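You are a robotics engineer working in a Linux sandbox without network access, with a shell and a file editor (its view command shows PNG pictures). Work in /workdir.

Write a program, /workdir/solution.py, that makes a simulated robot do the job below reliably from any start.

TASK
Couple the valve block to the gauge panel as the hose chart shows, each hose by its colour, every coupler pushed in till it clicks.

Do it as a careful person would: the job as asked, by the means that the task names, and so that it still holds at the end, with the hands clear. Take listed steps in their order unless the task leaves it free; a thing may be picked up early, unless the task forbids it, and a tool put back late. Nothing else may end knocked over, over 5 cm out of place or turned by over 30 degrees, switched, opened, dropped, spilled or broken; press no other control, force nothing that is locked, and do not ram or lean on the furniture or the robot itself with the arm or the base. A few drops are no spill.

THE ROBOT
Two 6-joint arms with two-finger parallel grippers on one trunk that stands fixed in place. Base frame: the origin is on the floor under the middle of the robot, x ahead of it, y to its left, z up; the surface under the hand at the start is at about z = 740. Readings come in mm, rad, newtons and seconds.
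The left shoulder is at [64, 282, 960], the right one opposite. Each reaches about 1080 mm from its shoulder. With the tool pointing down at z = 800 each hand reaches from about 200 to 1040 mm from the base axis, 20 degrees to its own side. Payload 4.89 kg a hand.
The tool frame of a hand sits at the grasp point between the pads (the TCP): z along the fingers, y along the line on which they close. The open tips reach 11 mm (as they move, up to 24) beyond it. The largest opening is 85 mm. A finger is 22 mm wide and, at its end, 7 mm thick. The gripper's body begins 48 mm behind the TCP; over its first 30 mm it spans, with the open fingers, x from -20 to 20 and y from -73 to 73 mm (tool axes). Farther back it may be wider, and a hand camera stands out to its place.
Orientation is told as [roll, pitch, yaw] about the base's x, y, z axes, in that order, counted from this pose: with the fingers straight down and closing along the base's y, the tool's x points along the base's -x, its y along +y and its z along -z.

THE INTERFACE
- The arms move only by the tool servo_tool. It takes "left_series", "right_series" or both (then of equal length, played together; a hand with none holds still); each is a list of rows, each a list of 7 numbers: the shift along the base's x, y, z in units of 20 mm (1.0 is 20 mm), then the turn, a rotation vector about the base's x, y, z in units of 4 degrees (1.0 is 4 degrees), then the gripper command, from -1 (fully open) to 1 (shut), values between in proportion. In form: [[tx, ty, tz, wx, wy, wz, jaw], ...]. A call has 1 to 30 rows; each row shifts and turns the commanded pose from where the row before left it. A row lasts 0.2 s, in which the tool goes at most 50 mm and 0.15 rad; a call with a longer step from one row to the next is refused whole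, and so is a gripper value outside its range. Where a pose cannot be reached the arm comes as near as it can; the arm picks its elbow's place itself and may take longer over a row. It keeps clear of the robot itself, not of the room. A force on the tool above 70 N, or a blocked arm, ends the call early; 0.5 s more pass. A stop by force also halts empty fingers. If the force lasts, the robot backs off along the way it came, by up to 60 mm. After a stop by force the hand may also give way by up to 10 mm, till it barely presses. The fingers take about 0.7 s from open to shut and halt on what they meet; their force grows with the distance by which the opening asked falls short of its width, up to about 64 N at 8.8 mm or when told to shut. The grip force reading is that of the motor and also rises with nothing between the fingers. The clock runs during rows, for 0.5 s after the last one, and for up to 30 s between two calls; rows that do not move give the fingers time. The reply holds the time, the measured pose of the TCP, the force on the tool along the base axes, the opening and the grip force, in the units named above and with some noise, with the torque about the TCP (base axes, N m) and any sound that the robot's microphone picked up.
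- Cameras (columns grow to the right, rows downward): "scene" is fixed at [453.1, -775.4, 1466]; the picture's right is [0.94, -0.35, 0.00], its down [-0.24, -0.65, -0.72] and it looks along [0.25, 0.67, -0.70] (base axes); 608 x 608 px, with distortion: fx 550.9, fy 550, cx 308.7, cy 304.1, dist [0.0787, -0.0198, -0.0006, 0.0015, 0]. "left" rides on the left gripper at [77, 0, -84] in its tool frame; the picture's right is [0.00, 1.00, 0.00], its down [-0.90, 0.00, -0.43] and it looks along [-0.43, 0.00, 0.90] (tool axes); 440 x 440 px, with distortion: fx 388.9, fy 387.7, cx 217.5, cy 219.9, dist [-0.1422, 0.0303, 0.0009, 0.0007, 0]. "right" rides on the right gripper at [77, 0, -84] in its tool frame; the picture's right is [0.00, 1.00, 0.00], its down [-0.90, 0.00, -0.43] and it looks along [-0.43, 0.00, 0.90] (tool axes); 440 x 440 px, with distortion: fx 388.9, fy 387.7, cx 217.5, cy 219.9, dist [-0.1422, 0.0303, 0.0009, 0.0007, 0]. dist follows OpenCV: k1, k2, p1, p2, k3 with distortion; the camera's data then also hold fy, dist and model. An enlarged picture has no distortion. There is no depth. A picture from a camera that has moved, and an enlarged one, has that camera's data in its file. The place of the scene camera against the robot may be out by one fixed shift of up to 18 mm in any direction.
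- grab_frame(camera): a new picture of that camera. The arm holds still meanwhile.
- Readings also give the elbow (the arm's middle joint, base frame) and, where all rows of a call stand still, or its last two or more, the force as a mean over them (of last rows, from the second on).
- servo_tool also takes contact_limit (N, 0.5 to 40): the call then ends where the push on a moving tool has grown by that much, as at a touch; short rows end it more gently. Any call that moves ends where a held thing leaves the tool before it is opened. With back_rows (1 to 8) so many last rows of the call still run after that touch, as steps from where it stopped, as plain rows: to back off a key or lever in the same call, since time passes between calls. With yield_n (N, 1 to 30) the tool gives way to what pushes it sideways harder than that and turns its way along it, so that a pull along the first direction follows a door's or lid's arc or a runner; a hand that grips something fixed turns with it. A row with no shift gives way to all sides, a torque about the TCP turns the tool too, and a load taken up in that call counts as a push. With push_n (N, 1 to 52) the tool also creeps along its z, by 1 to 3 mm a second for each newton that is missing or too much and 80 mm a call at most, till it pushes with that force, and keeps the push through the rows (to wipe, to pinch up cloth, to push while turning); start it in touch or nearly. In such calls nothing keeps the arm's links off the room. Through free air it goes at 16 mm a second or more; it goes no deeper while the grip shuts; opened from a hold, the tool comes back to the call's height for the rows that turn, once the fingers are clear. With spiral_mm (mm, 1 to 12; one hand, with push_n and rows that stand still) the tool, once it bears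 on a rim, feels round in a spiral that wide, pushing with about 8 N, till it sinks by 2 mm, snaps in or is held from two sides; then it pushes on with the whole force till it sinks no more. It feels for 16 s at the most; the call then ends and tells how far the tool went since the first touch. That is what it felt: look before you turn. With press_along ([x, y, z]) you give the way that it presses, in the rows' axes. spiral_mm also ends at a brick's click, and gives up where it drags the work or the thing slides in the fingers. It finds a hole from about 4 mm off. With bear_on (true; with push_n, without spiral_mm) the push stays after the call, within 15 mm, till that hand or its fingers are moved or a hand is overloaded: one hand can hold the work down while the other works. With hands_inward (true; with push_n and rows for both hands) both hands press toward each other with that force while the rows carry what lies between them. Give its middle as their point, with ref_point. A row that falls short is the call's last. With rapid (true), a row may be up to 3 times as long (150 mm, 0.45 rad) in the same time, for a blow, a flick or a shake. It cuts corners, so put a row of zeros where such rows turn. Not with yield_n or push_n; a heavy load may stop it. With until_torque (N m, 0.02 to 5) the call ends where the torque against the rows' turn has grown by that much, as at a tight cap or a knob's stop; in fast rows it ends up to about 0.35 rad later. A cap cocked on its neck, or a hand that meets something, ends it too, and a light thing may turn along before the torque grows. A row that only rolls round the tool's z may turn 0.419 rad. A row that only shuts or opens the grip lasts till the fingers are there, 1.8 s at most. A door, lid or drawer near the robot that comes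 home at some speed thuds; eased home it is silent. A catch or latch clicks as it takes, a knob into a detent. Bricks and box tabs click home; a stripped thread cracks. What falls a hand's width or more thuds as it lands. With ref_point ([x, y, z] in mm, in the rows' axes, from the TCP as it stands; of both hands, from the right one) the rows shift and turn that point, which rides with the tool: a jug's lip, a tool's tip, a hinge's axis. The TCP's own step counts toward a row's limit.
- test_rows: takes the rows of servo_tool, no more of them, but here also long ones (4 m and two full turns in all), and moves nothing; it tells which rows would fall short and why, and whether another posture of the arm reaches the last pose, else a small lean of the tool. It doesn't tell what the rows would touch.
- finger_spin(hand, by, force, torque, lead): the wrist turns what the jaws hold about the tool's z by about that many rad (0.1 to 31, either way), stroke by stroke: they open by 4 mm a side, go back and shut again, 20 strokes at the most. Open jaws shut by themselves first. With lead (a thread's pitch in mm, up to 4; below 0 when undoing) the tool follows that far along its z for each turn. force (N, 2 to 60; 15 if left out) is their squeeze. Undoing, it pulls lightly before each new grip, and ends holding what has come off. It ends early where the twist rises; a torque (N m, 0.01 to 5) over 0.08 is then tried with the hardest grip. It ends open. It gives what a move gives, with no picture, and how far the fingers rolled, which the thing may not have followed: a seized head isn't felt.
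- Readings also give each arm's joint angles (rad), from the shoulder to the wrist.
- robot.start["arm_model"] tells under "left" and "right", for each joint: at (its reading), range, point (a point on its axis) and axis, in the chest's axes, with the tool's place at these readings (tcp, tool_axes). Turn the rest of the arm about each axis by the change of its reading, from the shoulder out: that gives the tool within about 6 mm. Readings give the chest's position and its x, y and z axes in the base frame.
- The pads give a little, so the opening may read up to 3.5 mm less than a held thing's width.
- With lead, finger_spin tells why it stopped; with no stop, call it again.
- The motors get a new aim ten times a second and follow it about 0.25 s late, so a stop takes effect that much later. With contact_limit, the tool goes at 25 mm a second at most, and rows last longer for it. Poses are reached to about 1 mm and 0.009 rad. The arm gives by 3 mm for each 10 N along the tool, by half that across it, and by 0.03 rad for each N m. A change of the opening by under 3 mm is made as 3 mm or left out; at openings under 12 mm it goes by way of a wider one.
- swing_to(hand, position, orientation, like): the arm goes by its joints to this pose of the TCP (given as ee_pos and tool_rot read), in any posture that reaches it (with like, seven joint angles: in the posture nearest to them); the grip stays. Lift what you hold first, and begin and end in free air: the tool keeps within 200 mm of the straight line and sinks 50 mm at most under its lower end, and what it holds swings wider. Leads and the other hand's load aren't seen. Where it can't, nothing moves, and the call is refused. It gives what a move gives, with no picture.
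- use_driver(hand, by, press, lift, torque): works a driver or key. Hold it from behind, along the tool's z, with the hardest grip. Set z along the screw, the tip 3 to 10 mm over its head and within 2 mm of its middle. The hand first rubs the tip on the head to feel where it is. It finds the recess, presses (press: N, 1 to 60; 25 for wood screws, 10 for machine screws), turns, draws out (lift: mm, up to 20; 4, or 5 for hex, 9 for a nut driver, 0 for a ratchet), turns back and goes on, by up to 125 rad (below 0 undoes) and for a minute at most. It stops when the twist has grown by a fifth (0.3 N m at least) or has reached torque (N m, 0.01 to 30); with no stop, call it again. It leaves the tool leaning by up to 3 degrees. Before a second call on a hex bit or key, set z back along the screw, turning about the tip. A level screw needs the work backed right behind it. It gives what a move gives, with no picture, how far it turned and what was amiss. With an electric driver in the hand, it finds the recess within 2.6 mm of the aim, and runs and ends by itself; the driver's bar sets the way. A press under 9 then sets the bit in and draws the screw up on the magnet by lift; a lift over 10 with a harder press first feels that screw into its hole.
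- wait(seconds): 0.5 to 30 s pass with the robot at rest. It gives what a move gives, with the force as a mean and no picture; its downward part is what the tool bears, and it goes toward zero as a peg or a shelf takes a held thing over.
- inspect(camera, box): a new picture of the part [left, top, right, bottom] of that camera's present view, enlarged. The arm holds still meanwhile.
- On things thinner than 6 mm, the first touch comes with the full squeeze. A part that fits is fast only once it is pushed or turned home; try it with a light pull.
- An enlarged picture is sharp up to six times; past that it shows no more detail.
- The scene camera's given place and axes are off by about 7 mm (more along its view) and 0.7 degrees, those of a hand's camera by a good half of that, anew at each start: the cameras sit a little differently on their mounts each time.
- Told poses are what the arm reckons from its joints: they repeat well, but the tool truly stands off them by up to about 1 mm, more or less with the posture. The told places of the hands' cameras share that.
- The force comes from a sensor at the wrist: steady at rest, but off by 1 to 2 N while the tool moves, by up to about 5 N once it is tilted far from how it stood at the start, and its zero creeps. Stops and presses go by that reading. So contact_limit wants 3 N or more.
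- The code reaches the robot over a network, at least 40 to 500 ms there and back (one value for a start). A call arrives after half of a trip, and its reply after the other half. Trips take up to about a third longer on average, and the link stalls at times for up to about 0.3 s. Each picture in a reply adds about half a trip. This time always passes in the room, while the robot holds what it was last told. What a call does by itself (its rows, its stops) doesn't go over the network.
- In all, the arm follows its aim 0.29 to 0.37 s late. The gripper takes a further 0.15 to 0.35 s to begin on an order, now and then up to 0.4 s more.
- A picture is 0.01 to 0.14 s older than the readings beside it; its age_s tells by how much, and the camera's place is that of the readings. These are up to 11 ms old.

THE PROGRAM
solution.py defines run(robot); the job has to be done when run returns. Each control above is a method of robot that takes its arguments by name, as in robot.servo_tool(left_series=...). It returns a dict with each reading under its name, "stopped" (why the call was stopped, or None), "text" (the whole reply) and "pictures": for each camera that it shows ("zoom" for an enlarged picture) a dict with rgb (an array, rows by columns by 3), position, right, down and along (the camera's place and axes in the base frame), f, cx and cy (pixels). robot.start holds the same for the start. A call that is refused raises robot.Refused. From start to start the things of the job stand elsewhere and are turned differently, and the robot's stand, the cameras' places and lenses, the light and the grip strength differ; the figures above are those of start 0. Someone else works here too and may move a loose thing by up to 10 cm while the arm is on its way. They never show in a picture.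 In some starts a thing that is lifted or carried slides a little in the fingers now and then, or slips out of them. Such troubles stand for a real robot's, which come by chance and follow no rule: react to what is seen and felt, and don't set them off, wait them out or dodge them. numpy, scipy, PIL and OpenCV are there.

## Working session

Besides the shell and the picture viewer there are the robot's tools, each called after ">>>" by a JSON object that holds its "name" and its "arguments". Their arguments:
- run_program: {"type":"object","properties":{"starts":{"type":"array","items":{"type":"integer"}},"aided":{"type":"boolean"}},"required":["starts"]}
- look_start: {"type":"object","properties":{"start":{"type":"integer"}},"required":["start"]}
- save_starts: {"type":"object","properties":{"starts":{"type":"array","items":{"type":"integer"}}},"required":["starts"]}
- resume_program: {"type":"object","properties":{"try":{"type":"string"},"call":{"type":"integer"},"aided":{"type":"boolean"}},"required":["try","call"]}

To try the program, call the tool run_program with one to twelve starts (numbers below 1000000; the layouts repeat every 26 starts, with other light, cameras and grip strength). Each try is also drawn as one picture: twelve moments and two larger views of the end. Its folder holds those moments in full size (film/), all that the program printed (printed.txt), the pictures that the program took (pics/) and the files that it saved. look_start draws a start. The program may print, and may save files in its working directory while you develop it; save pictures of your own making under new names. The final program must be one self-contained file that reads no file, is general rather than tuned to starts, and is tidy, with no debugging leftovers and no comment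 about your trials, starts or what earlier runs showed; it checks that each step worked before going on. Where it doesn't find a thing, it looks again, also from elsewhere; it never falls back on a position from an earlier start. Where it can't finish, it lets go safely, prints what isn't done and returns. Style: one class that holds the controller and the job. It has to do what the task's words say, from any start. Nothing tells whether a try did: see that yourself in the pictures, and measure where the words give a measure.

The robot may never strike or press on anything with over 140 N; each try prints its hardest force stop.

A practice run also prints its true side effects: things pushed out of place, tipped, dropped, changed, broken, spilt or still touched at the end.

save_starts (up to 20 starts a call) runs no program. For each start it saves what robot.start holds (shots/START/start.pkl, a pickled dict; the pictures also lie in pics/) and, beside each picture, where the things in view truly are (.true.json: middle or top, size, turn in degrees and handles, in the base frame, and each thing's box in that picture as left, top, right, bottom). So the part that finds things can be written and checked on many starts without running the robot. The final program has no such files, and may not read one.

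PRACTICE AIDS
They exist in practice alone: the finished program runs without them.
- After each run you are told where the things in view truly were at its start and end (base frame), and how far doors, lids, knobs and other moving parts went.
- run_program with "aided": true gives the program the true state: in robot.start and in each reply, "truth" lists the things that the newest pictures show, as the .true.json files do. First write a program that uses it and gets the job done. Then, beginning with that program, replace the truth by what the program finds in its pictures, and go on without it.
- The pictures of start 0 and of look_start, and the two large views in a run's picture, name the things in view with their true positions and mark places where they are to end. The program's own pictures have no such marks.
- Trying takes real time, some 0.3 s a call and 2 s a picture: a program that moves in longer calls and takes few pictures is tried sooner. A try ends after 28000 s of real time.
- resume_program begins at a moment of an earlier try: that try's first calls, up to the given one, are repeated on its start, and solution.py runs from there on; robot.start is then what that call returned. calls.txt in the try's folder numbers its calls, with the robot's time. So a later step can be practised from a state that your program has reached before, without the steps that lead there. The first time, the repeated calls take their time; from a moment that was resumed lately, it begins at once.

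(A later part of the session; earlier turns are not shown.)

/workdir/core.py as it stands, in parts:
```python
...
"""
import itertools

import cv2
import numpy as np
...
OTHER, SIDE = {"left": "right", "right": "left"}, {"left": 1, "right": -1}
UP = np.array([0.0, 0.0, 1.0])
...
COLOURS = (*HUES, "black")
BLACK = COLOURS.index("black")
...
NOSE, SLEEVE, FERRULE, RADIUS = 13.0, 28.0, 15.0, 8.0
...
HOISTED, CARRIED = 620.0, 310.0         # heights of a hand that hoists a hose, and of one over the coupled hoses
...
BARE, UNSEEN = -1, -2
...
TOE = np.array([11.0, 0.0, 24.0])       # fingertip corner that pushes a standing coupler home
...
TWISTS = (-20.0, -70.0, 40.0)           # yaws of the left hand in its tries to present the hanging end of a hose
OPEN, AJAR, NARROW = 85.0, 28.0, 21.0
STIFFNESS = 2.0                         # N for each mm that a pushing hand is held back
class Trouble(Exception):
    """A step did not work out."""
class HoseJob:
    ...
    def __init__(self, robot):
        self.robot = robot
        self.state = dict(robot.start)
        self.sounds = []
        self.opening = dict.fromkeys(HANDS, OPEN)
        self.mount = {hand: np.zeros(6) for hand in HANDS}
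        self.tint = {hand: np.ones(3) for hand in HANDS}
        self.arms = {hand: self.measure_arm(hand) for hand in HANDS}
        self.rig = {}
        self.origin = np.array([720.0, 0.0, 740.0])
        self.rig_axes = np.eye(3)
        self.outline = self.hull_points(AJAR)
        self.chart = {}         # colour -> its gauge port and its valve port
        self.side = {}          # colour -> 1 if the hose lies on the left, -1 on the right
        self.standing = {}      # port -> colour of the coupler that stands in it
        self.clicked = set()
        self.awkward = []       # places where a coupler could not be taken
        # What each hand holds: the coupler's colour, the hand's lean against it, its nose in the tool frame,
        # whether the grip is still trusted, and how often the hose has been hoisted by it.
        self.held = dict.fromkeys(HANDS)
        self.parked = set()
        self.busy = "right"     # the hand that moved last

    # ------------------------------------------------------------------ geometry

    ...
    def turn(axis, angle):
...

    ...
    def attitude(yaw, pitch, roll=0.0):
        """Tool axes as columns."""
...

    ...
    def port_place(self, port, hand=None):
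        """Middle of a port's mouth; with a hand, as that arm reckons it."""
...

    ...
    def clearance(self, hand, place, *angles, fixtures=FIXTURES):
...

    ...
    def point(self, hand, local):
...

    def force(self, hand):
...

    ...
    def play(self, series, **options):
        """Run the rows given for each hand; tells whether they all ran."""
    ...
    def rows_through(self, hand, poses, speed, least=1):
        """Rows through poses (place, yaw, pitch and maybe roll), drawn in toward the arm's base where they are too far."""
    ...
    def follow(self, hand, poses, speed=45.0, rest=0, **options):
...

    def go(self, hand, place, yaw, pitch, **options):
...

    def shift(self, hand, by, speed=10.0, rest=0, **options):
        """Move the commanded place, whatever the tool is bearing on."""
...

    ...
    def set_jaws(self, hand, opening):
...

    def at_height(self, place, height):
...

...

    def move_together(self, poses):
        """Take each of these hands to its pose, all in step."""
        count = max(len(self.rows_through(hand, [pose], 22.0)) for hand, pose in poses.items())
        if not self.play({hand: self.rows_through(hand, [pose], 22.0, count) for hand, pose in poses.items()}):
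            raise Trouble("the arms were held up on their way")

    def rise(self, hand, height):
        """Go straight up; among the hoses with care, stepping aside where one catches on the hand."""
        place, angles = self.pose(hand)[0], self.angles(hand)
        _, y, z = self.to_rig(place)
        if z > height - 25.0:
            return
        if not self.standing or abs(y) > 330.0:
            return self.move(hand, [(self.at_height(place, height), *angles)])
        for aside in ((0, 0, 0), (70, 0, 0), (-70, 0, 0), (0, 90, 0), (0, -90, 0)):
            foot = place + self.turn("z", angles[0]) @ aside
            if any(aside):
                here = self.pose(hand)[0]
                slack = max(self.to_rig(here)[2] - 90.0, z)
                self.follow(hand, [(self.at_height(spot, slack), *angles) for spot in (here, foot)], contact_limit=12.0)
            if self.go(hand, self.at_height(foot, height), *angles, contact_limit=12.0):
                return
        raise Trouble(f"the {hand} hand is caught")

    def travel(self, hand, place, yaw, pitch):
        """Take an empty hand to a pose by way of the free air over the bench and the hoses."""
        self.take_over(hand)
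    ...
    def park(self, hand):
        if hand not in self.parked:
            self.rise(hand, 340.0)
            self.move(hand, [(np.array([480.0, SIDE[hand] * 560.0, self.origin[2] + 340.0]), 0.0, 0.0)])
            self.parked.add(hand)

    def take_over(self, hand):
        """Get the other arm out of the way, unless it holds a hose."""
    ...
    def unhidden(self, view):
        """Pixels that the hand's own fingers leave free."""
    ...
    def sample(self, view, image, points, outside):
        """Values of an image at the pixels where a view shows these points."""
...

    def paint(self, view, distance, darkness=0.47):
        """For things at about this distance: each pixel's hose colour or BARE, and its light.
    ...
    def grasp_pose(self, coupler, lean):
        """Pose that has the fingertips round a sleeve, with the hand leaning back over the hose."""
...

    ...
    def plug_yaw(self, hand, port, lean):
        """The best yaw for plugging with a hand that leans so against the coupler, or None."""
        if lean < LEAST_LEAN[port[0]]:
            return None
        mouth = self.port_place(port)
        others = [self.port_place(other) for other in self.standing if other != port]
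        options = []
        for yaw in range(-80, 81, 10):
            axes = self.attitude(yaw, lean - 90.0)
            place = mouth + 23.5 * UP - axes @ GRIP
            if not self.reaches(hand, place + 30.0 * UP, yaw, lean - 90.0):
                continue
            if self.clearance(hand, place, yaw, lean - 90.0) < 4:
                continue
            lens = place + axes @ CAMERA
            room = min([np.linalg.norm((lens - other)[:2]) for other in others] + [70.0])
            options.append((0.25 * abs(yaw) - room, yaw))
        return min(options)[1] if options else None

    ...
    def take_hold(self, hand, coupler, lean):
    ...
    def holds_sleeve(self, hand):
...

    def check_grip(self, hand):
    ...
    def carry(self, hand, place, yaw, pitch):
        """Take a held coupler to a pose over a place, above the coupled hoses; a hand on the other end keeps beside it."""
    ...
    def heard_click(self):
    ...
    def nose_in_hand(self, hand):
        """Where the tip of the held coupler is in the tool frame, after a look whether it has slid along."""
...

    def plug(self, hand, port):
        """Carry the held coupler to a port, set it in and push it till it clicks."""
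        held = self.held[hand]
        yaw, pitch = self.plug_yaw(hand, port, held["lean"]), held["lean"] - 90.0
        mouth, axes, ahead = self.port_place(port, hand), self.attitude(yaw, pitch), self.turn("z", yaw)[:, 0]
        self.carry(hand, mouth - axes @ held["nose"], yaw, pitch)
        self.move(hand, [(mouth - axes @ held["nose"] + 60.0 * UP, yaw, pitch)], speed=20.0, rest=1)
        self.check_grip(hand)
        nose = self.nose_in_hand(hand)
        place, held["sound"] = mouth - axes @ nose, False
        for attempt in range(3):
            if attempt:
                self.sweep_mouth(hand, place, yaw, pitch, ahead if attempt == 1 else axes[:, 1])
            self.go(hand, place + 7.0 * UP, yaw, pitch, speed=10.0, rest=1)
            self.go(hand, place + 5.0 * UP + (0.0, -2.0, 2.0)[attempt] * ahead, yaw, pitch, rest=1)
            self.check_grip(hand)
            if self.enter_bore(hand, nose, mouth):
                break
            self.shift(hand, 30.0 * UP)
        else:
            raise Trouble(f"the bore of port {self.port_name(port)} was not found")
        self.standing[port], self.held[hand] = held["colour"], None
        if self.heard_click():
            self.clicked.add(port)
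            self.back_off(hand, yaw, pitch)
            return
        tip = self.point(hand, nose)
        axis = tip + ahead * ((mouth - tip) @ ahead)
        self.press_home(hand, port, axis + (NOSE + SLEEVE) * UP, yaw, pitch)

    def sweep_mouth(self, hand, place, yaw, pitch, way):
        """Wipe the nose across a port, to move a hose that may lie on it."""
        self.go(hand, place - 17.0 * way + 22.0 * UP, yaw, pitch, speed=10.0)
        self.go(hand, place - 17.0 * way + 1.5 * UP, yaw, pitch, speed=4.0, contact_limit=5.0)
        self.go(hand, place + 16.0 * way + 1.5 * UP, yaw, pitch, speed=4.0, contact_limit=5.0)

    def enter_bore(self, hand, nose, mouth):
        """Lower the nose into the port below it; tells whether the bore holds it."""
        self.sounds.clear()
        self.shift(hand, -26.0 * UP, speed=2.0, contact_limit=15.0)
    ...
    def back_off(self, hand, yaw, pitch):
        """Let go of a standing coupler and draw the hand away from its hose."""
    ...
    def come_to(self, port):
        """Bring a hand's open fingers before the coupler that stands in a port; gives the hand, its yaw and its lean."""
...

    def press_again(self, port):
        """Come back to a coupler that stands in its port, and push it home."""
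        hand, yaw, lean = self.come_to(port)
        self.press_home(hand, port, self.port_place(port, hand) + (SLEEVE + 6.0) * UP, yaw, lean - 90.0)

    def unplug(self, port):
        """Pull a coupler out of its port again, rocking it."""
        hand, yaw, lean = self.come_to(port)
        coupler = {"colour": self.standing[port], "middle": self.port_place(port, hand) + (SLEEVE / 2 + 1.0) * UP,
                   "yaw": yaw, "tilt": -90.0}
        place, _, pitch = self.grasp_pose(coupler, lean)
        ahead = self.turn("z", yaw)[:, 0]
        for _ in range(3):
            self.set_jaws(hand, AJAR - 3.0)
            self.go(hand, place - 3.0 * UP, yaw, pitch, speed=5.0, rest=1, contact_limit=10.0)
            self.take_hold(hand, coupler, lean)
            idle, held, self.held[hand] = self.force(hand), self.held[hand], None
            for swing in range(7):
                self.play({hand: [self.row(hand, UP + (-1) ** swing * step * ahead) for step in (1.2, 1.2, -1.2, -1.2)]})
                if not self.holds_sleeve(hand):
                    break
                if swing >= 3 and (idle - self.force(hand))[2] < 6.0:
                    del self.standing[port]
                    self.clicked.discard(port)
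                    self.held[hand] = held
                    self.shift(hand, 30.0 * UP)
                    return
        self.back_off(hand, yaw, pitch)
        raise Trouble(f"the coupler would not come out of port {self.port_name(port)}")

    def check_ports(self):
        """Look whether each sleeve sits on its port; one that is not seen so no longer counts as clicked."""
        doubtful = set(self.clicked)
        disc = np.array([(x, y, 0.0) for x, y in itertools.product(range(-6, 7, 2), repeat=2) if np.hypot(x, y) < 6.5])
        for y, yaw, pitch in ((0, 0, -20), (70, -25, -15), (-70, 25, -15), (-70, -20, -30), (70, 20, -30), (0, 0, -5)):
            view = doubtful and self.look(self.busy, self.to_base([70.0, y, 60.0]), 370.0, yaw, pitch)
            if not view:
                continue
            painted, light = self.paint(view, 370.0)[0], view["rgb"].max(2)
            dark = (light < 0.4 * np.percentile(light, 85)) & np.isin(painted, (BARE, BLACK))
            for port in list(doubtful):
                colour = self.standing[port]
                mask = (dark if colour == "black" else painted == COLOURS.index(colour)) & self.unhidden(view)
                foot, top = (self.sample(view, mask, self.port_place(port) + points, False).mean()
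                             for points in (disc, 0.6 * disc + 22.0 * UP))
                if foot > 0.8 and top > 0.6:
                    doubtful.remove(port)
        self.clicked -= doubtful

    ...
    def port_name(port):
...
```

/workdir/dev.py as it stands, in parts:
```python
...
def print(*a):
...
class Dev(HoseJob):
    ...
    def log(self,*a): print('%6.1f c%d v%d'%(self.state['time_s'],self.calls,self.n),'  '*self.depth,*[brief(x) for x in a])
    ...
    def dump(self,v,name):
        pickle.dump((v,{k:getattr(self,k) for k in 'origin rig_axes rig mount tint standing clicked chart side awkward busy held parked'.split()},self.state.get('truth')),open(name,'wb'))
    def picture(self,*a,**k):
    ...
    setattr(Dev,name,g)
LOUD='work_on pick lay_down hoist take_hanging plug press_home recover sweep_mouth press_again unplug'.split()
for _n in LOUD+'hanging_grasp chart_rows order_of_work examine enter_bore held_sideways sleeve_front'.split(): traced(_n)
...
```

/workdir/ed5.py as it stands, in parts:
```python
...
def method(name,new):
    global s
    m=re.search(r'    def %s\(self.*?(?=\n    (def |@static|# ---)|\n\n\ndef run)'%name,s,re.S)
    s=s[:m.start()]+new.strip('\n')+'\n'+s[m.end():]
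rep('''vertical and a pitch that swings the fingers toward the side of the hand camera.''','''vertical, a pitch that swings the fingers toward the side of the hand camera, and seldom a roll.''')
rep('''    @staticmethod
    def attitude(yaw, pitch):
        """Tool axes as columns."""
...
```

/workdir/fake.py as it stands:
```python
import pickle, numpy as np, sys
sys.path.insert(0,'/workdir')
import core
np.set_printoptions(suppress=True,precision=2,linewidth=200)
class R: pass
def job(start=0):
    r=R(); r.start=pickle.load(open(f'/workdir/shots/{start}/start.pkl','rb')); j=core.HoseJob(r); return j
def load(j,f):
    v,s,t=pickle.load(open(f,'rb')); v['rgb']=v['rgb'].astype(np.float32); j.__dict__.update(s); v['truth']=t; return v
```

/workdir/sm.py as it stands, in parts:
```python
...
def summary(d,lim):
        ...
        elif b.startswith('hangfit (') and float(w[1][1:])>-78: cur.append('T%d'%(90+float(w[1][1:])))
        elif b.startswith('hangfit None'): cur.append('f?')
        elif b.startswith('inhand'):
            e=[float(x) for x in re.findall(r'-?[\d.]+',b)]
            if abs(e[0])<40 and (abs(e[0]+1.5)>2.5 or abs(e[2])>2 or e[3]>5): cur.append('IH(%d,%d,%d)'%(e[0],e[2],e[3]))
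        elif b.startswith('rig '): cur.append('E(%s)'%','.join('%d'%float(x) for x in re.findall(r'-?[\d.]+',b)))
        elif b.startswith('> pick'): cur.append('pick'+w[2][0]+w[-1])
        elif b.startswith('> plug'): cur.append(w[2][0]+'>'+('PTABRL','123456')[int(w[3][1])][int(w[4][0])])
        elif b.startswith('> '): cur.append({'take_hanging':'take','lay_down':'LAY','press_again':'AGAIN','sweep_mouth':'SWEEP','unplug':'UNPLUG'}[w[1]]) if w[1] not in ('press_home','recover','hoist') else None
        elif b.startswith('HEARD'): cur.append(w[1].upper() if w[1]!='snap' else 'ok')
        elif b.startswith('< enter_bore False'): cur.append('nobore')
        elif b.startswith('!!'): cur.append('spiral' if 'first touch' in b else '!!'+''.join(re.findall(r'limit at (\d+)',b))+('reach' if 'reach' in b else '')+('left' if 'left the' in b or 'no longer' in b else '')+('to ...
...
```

View /workdir/v/a.png

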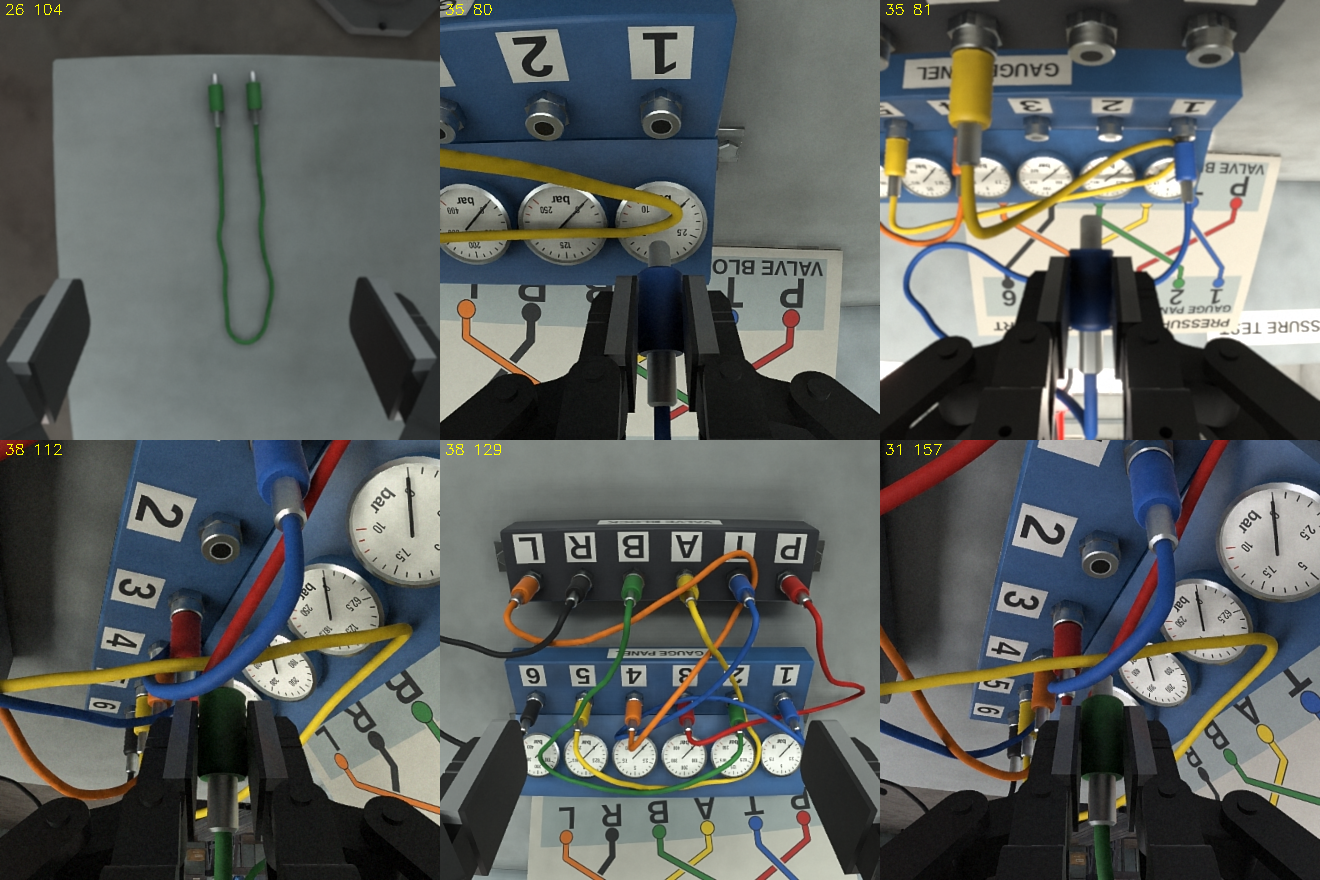

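```bash
cd /workdir && cat > t14.py <<'E'
import glob,re,sys,numpy as np
for d in sorted(glob.glob(sys.argv[1])):
    out=[];tr=None
    for l in open(d+'/log.txt'):
        m=re.search(r'> press_home (\w)\w+ \((\d) (\d)\)',l)
        if m: tr=[]; name=('PTABRL','123456')[int(m[2])][int(m[3])]; snap=False; continue
        if tr is None: continue
        if 'HEARD snap' in l: snap=True; continue
        if ' . [' in l:
            n=[float(x) for x in re.findall(r'-?[\d.]+',l.split(' . ')[-1])]
            if n[8]<13 and n[7]>12 or snap: tr.append((n[2],n[7]))
            if snap or (tr and n[7]<12):
                out.append('%s:%s'%(name,('%.0f@%.0f>%.0f'%(tr[-2][1],tr[-2][0],tr[-1][0]) if len(tr)>1 else '<') if snap else 'NO%.0f@%.0f'%(tr[-1][1],tr[-1][0]))); tr=None
    print(d[-2:],' '.join(out[:13]))
E
python t14.py 'runs/024_start*'
```

```text
26 5:< A:25@30>28 4:25@32>29 L:< 1:32@31>28 T:26@33>30 3:23@34>30 P:24@33>28 6:31@31>28 R:NO54@29 2:40@31>27 B:26@31>28
27 4:27@29>27 L:< 5:20@33>30 A:24@33>29 6:< R:28@29>27 2:24@33>30 B:34@28>27 1:31@31>27 T:< 3:25@31>27 P:22@32>30
29 4:< L:< 5:23@30>28 A:< 6:31@30>27 R:< 2:24@34>29 B:26@29>27 1:28@31>27 T:< 3:23@32>28 P:< 3:NO53@30
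30 5:21@34>29 A:26@33>28 4:27@30>27 L:27@34>29 6:25@32>28 R:29@33>28 2:30@30>27 B:< 1:27@32>27 T:28@30>27 3:24@32>28 P:25@34>30
31 4:21@35>30 L:< 5:20@30>29 A:< 1:30@28>27 T:42@31>27 6:32@31>27 R:< 3:21@36>32 P:23@32>30 2:NO57@31 B:< 2:NO49@28
32 4:27@33>28 L:27@33>28 5:< A:30@33>28 6:21@34>32 R:22@32>30 1:24@32>28 T:< 3:29@29>27 P:25@30>29 2:26@34>29 B:26@32>28
33 4:24@30>28 L:26@31>28 5:21@34>30 A:NO26@35 6:34@29>28 R:29@33>28 2:26@29>28 B:23@33>30 1:NO59@29 T:20@33>30 3:36@30>27 3:NO49@27 4:NO57@32
35 5:22@33>29 A:25@30>27 4:21@33>29 L:24@32>28 6:20@30>28 R:26@29>26 1:NO54@30 T:24@29>27 1:NO12@29 3:28@31>27 P:17@33>30 2:28@28>26 B:<
38 4:29@30>26 L:25@34>30 5:24@31>30 A:23@33>28 6:24@30>27 R:24@31>28 1:27@32>28 T:28@28>26 3:23@34>30 P:21@32>29 2:NO54@29 B:< 2:NO13@30
39 5:25@32>28 A:< 6:26@33>29 R:23@32>29 4:28@32>29 L:18@32>29 1:31@30>27 T:21@31>29 3:19@33>30 P:21@33>29 2:27@34>30 B:28@32>28
41 5:26@32>29 A:26@31>28 4:23@32>29 L:22@32>30 6:< R:< 1:23@34>29 T:< 3:< P:< 2:23@32>28 B:<
47 4:26@34>30 L:26@32>28 5:< A:20@32>30 6:< R:31@31>27 2:< B:21@34>30 1:18@34>31 T:< 3:27@33>29
```

```bash
cd /workdir && cp core.py core_v4b.py
cat > edlib.py <<'E'
import re
s=open('core.py').read()
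def rep(a,b,n=1):
    global s
    assert s.count(a)==n,(s.count(a),a)
    s=s.replace(a,b)
def method(name,new):
    global s
    m=re.search(r'    def %s\(self.*?(?=\n    (def |@static|# ---)|\n\n\ndef run)'%name,s,re.S)
    s=s[:m.start()]+new.strip('\n')+'\n'+s[m.end():]
def save(): open('core.py','w').write(s)
E
cat > ed6.py <<'E'
from edlib import *
rep('''OPEN, AJAR, NARROW =''','''# A coupler may take a hose down with it, and then does not click.  Each try at a port therefore comes down on
# another line (ahead and to the left of the port), and may push harder.
DETOURS = ((0, 0), (20, 16), (20, -16), (-20, -16), (-20, 16), (26, 0))
PUSHES = (39.0, 41.0, 46.0, 52.0)
OPEN, AJAR, NARROW =''')
rep('''        self.awkward = [] ''','''        self.balks = Counter()  # port -> how often a coupler would not go into it
        self.awkward = [] ''')
rep('''import itertools
''','''import itertools
from collections import Counter
''')
rep('''        self.busy = "right"     # the hand that moved last
''','''        self.busy = "right"     # the hand that moved last
        self.snagged = set()    # hands that may have a hose hooked on them
''')
method('move','''
    def move(self, hand, poses, speed=45.0, rest=0, **options):
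        self.drive({hand: self.rows_through(hand, poses, speed) + [self.row(hand)] * rest}, **options)
''')
method('move_together','''
    def move_together(self, poses):
        """Take each of these hands to its pose, all in step."""
        count = max(len(self.rows_through(hand, [pose], 22.0)) for hand, pose in poses.items())
        self.drive({hand: self.rows_through(hand, [pose], 22.0, count) for hand, pose in poses.items()})

    def drive(self, series, **options):
        """Run rows that should meet nothing; gently, once a hand has been held up."""
        if self.snagged.intersection(series):
            options.setdefault("contact_limit", 18.0)
        if not self.play(series, **options):
            self.snagged.update(hand for hand in series if not self.held[hand] or self.holds_sleeve(hand))
            raise Trouble(f"the {' and the '.join(series)} arm could not go on")
''')
rep('''            if self.go(hand, self.at_height(foot, height), *angles, contact_limit=12.0):
                return
        raise Trouble''','''            if self.go(hand, self.at_height(foot, height), *angles, contact_limit=12.0):
                return
            self.snagged.add(hand)
            if not self.state["stopped"]:
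                break
        raise Trouble''')
rep('''            self.parked.add(hand)
''','''            self.parked.add(hand)
            self.snagged.discard(hand)
''')
rep('''        for yaw in range(-80, 81, 10):
''','''        for yaw in SIDE[hand] * np.arange(-80, 31, 10):     # keeps the wrist away from the other arm
''')
method('plug','''
    def plug(self, hand, port):
        """Carry the held coupler to a port, set it in and push it till it clicks."""
        held = self.held[hand]
        yaw, pitch = self.plug_yaw(hand, port, held["lean"]), held["lean"] - 90.0
        mouth, axes, ahead = self.port_place(port, hand), self.attitude(yaw, pitch), self.turn("z", yaw)[:, 0]
        place = mouth - axes @ held["nose"]
        detours = [self.turn("z", yaw)[:, :2] @ detour for detour in DETOURS]
        detours = [detour for detour in detours
                   if not detour.any() or self.clearance(hand, place + detour + 7.0 * UP, yaw, pitch) > 2.0]
        detour = detours[self.balks[port] % len(detours)]
        self.carry(hand, place + detour, yaw, pitch)
        self.move(hand, [(place + detour + 60.0 * UP, yaw, pitch)], speed=20.0, rest=1)
        self.check_grip(hand)
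        nose = self.nose_in_hand(hand)
        place, held["sound"] = mouth - axes @ nose, False
        for attempt in range(3):
            if attempt:
                self.sweep_mouth(hand, place, yaw, pitch, ahead if attempt == 1 else axes[:, 1])
            way = [place + detour + 6.0 * UP] * (attempt == 0) + [place + 7.0 * UP]
            self.follow(hand, [(spot, yaw, pitch) for spot in way], speed=10.0, rest=1)
            self.go(hand, place + 5.0 * UP + (0.0, -2.0, 2.0)[attempt] * ahead, yaw, pitch, rest=1)
            self.check_grip(hand)
            if self.enter_bore(hand, nose, mouth):
                break
            self.shift(hand, 30.0 * UP)
        else:
            self.balks[port] += 1
            self.rise(hand, CARRIED)
            raise Trouble(f"the bore of port {self.port_name(port)} was not found")
        self.standing[port], self.held[hand] = held["colour"], None
        if self.heard_click():
            self.clicked.add(port)
            self.back_off(hand, yaw, pitch)
            return
        tip = self.point(hand, nose)
        axis = tip + ahead * ((mouth - tip) @ ahead)
        self.press_home(hand, port, axis + (NOSE + SLEEVE) * UP, yaw, held["lean"])
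''')
method('press_home','''
    def press_home(self, hand, port, shoulder, yaw, lean):
        """Take a standing coupler by its ferrule and push it home; one that does not click is drawn out again."""
        axes, ahead = self.attitude(yaw, lean - 90.0), self.turn("z", yaw)[:, 0]
        self.sounds.clear()
        for higher in (2.0, 6.0, 10.0):
            self.set_jaws(hand, AJAR - 3.0)
            self.go(hand, shoulder - 0.5 * ahead + higher * UP - axes @ TOE, yaw, lean - 90.0, speed=8.0, rest=1)
            width = self.set_jaws(hand, 0.0)
            if width < 13.5:
                break
        if width < 7.5:
            del self.standing[port]
            self.back_off(hand, yaw, lean - 90.0)
            raise Trouble(f"no coupler stands in port {self.port_name(port)}")
        home = self.point(hand, TOE)[2] < self.port_place(port, hand)[2] + SLEEVE + 2.0
        if width < 13.5:
            self.rock_down(hand, yaw, PUSHES[min(self.balks[port], len(PUSHES) - 1)])
        if self.heard_click() or (home and 7.5 < self.state[hand + "_width"] < 13.5):
            self.clicked.add(port)
            self.back_off(hand, yaw, lean - 90.0)
            return
        self.balks[port] += 1
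        self.draw_out(hand, port, yaw, lean, 5.0)
        raise Trouble(f"no click at port {self.port_name(port)}")

    def rock_down(self, hand, yaw, limit):
        """Push on a coupler's shoulder till it has clicked, or with this force at most; rocking it, so that it cannot wedge."""
        (ahead, across, _), idle = self.turn("z", yaw).T, self.force(hand)
        phase, clicked = np.linspace(0.0, np.pi, 7)[:, None], False
        self.shift(hand, -15.0 * UP - 1.5 * ahead, speed=3.0)
        for swing in range(14):
            push = (self.force(hand) - idle)[2]
            if clicked or self.state[hand + "_width"] < 7.5:
                break
            clicked = self.heard_click()
            if push > (30.0 if clicked else limit):
                break
            path = ((-1) ** (swing + 1) * 4.5 * np.sin(phase) * ahead + (-1) ** (swing // 2) * 2.0 * np.sin(2 * phase) * across
                    - 2.5 * phase / np.pi * UP)
            self.play({hand: [self.row(hand, step) for step in np.diff(path, axis=0)]})
        self.shift(hand, max(push, 0.0) / STIFFNESS * UP + 1.5 * ahead)
''')
method('press_again','''
    def press_again(self, port):
        """Come back to a coupler that stands in its port, and push it home."""
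        hand, yaw, lean = self.come_to(port)
        self.press_home(hand, port, self.port_place(port, hand) + (SLEEVE - 0.7) * UP, yaw, lean)
''')
method('unplug','''
    def unplug(self, port):
        hand, yaw, lean = self.come_to(port)
        self.draw_out(hand, port, yaw, lean, 1.0)

    def draw_out(self, hand, port, yaw, lean, gap):
        """Take the sleeve of a coupler that stands about so high over its port's mouth, and pull it out, rocking it."""
        coupler = {"colour": self.standing[port], "middle": self.port_place(port, hand) + (SLEEVE / 2 + gap) * UP,
                   "yaw": yaw, "tilt": -90.0}
        place, _, pitch = self.grasp_pose(coupler, lean)
        ahead = self.turn("z", yaw)[:, 0]
        for _ in range(3):
            self.set_jaws(hand, AJAR - 3.0)
            self.go(hand, place - 1.5 * UP, yaw, pitch, speed=5.0, rest=1, contact_limit=10.0)
            self.take_hold(hand, coupler, lean)
            idle, held, self.held[hand] = self.force(hand), self.held[hand], None
            for swing in range(7):
                self.play({hand: [self.row(hand, UP + (-1) ** swing * step * ahead) for step in (1.2, 1.2, -1.2, -1.2)]})
                if not self.holds_sleeve(hand):
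                    break
                if swing >= 3 and (idle - self.force(hand))[2] < 6.0:
                    del self.standing[port]
                    self.clicked.discard(port)
                    self.held[hand] = held
                    self.rise(hand, CARRIED)
                    return
        self.back_off(hand, yaw, pitch)
        raise Trouble(f"the coupler would not come out of port {self.port_name(port)}")
''')
rep('''        if not self.standing or abs(y) > 330.0:
            return self.move''','''        if abs(y) > 330.0 or not (self.standing or self.held[hand]):
            return self.move''')
save()
E
python ed6.py && sed -i "s/awkward busy held parked'/awkward busy held parked balks'/" dev.py && sed -i "s/'press_again':'AGAIN'/'press_again':'AGAIN','draw_out':'DRAW'/" sm.py && sed -i "s/sweep_mouth press_again unplug'/sweep_mouth press_again unplug draw_out'/" dev.py && python t11.py && python - <<'E'
from fake import *
j=job(0); j.origin=np.array([700,-30,741.])
for row in (1,0):
  for h in core.HANDS:
    o=[]
    for c in range(6):
        j.standing={(r,k):'x' for r in (0,1) for k in range(6) if (r,k)!=(row,c)}; lean=(35,57)[row]
        y=j.plug_yaw(h,(row,c),lean); a=j.attitude(y,lean-90); p=j.port_place((row,c))+31.5*core.UP-a@core.GRIP
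        o.append((int(y),''.join('x.'[int(j.clearance(h,p+j.turn('z',y)[:,:2]@d+7*core.UP,y,lean-90)<=2)] for d in core.DETOURS)))
    print(row,h,o)
E
```

```text
660 -145 l 50 50 50 50 50 50 | r 50 50 50 50 50 50 | l 20 20 20 20 20 20 | r 20 20 20 20 20 20
660 -35 l 50 50 50 50 50 50 | r 50 50 50 50 50 50 | l 20 20 20 20 20 20 | r 20 20 20 20 20 20
660 75 l 50 50 50 50 50 50 | r 50 50 50 50 50 50 | l 20 20 20 20 20 20 | r 20 20 20 20 20 20
720 -145 l 50 50 50 50 -- -- | r 50 50 50 50 50 50 | l 20 20 20 20 20 20 | r 20 20 20 20 20 20
720 -35 l 50 50 50 50 50 50 | r 50 50 50 50 50 50 | l 20 20 20 20 20 20 | r 20 20 20 20 20 20
720 75 l 50 50 50 50 50 50 | r 50 50 50 50 50 50 | l 20 20 20 20 20 20 | r 20 20 20 20 20 20
780 -145 l 50 50 57 -- -- -- | r 50 50 50 50 50 50 | l 20 20 20 20 20 20 | r 20 20 20 20 20 20
780 -35 l 50 50 50 50 57 -- | r 50 50 50 50 50 50 | l 20 20 20 20 20 20 | r 20 20 20 20 20 20
780 75 l 50 50 50 50 50 50 | r -- -- 50 50 50 50 | l 20 20 20 20 20 20 | r 20 20 20 20 20 20
1 left [(-30, 'xx.xxx'), (-70, 'xxxxxx'), (-70, 'xxxxxx'), (-70, 'xxxxxx'), (-70, 'xxxxxx'), (20, 'x.xxxx')]
1 right [(-30, 'xx.xxx'), (70, 'xxxxxx'), (70, 'xxxxxx'), (70, 'xxxxxx'), (70, 'xxxxxx'), (30, 'x.xxxx')]
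0 left [(0, 'xx.xxx'), (0, 'x..xxx'), (0, 'x..xxx'), (0, 'x..xxx'), (0, 'x..xxx'), (0, 'x.xxxx')]
0 right [(0, 'xx.xxx'), (0, 'x..xxx'), (0, 'x..xxx'), (0, 'x..xxx'), (0, 'x..xxx'), (0, 'x.xxxx')]
```

```bash
cd /workdir && cat > t15.py <<'E'
from fake import *
import glob,re,itertools
from core import *
disc = np.array([(x, y, 0.0) for x, y in itertools.product(range(-6, 7, 2), repeat=2) if np.hypot(x, y) < 6.5])
for d in sorted(glob.glob('runs/02[24]_start*')):
    j=job(int(d.split('start')[1])%26); L=[l for l in open(d+'/log.txt') if re.match(r' *[\d.]+ c',l)]
    for i,l in enumerate(L):
        if 'doubtful' in l and 'set()' not in l:
            a=int(L[i-1].split()[2][1:]); b=int(l.split()[2][1:]); ports=eval(l.split('doubtful ')[1])
            for port in ports:
                o=[]
                for n in range(a,b):
                    v=load(j,f'{d}/v{n:03d}.pkl'); colour=j.standing[port]
                    painted, light = j.paint(v, 370.0)[0], v["rgb"].max(2)
                    dark = (light < 0.4 * np.percentile(light, 85)) & np.isin(painted, (BARE, BLACK))
                    own=(dark if colour == "black" else painted == COLOURS.index(colour)); hid=((painted>BARE)|dark)&~own|~j.unhidden(v)
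                    P=[j.port_place(port)+p for p in (disc,0.6*disc+22*UP)]
                    o.append('/'.join('%d-%d'%(10*j.sample(v,own&~hid,p,False).mean(),10*j.sample(v,hid,p,True).mean()) for p in P))
                print(d[5:],port,colour,o)
            break
E
python t15.py
```

```text
022_start28 (1, 0) blue ['0-8/10-0', '2-6/10-0', '0-9/0-10', '1-7/5-4', '5-3/10-0', '3-4/10-0']
022_start28 (1, 5) black ['3-6/10-0', '0-10/0-10', '7-2/9-0', '4-5/5-4', '4-5/10-0', '2-7/0-9']
022_start39 (1, 0) blue ['0-8/10-0', '7-1/10-0', '0-9/0-10', '0-9/10-0', '0-10/10-0', '6-1/0-10']
022_start39 (1, 1) green ['5-4/5-4', '9-0/1-8', '9-0/0-10', '0-8/7-2', '7-0/7-1', '9-0/0-10']
022_start47 (1, 0) blue ['3-4/10-0', '2-5/10-0', '0-9/0-10', '2-5/10-0', '1-5/10-0', '6-1/10-0']
024_start29 (1, 2) red ['10-0/1-6', '3-6/1-6', '2-5/0-9', '7-2/8-0', '10-0/0-3', '0-8/8-0']
024_start31 (1, 1) green ['0-8/10-0', '1-6/10-0', '0-9/10-0', '0-9/10-0', '2-6/0-8', '3-4/10-0']
024_start31 (1, 2) red ['1-6/0-8', '2-4/10-0', '1-5/0-7', '1-6/10-0', '0-6/6-3', '4-4/10-0']
024_start33 (1, 2) red ['10-0/0-7', '9-0/0-8', '10-0/4-5', '0-9/0-8', '10-0/0-7', '6-1/0-9']
024_start33 (1, 3) orange ['4-4/10-0', '4-3/10-0', '6-2/9-0', '0-7/0-10', '1-7/10-0', '7-2/9-0']
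024_start38 (1, 1) green ['4-5/10-0', '7-1/7-2', '0-9/10-0', '3-6/7-1', '8-0/1-6', '5-4/9-0']
024_start38 (0, 2) yellow ['10-0/0-9', '7-2/8-1', '10-0/0-10', '10-0/1-8', '10-0/0-9', '4-5/4-5']
024_start47 (1, 0) blue ['7-0/10-0', '3-1/10-0', '0-6/0-10', '0-2/9-0', '2-1/10-0', '0-2/9-0']
024_start47 (1, 1) green ['0-3/0-10', '0-8/0-10', '0-1/0-10', '0-2/0-8', '0-2/0-9', '0-2/1-7']
```

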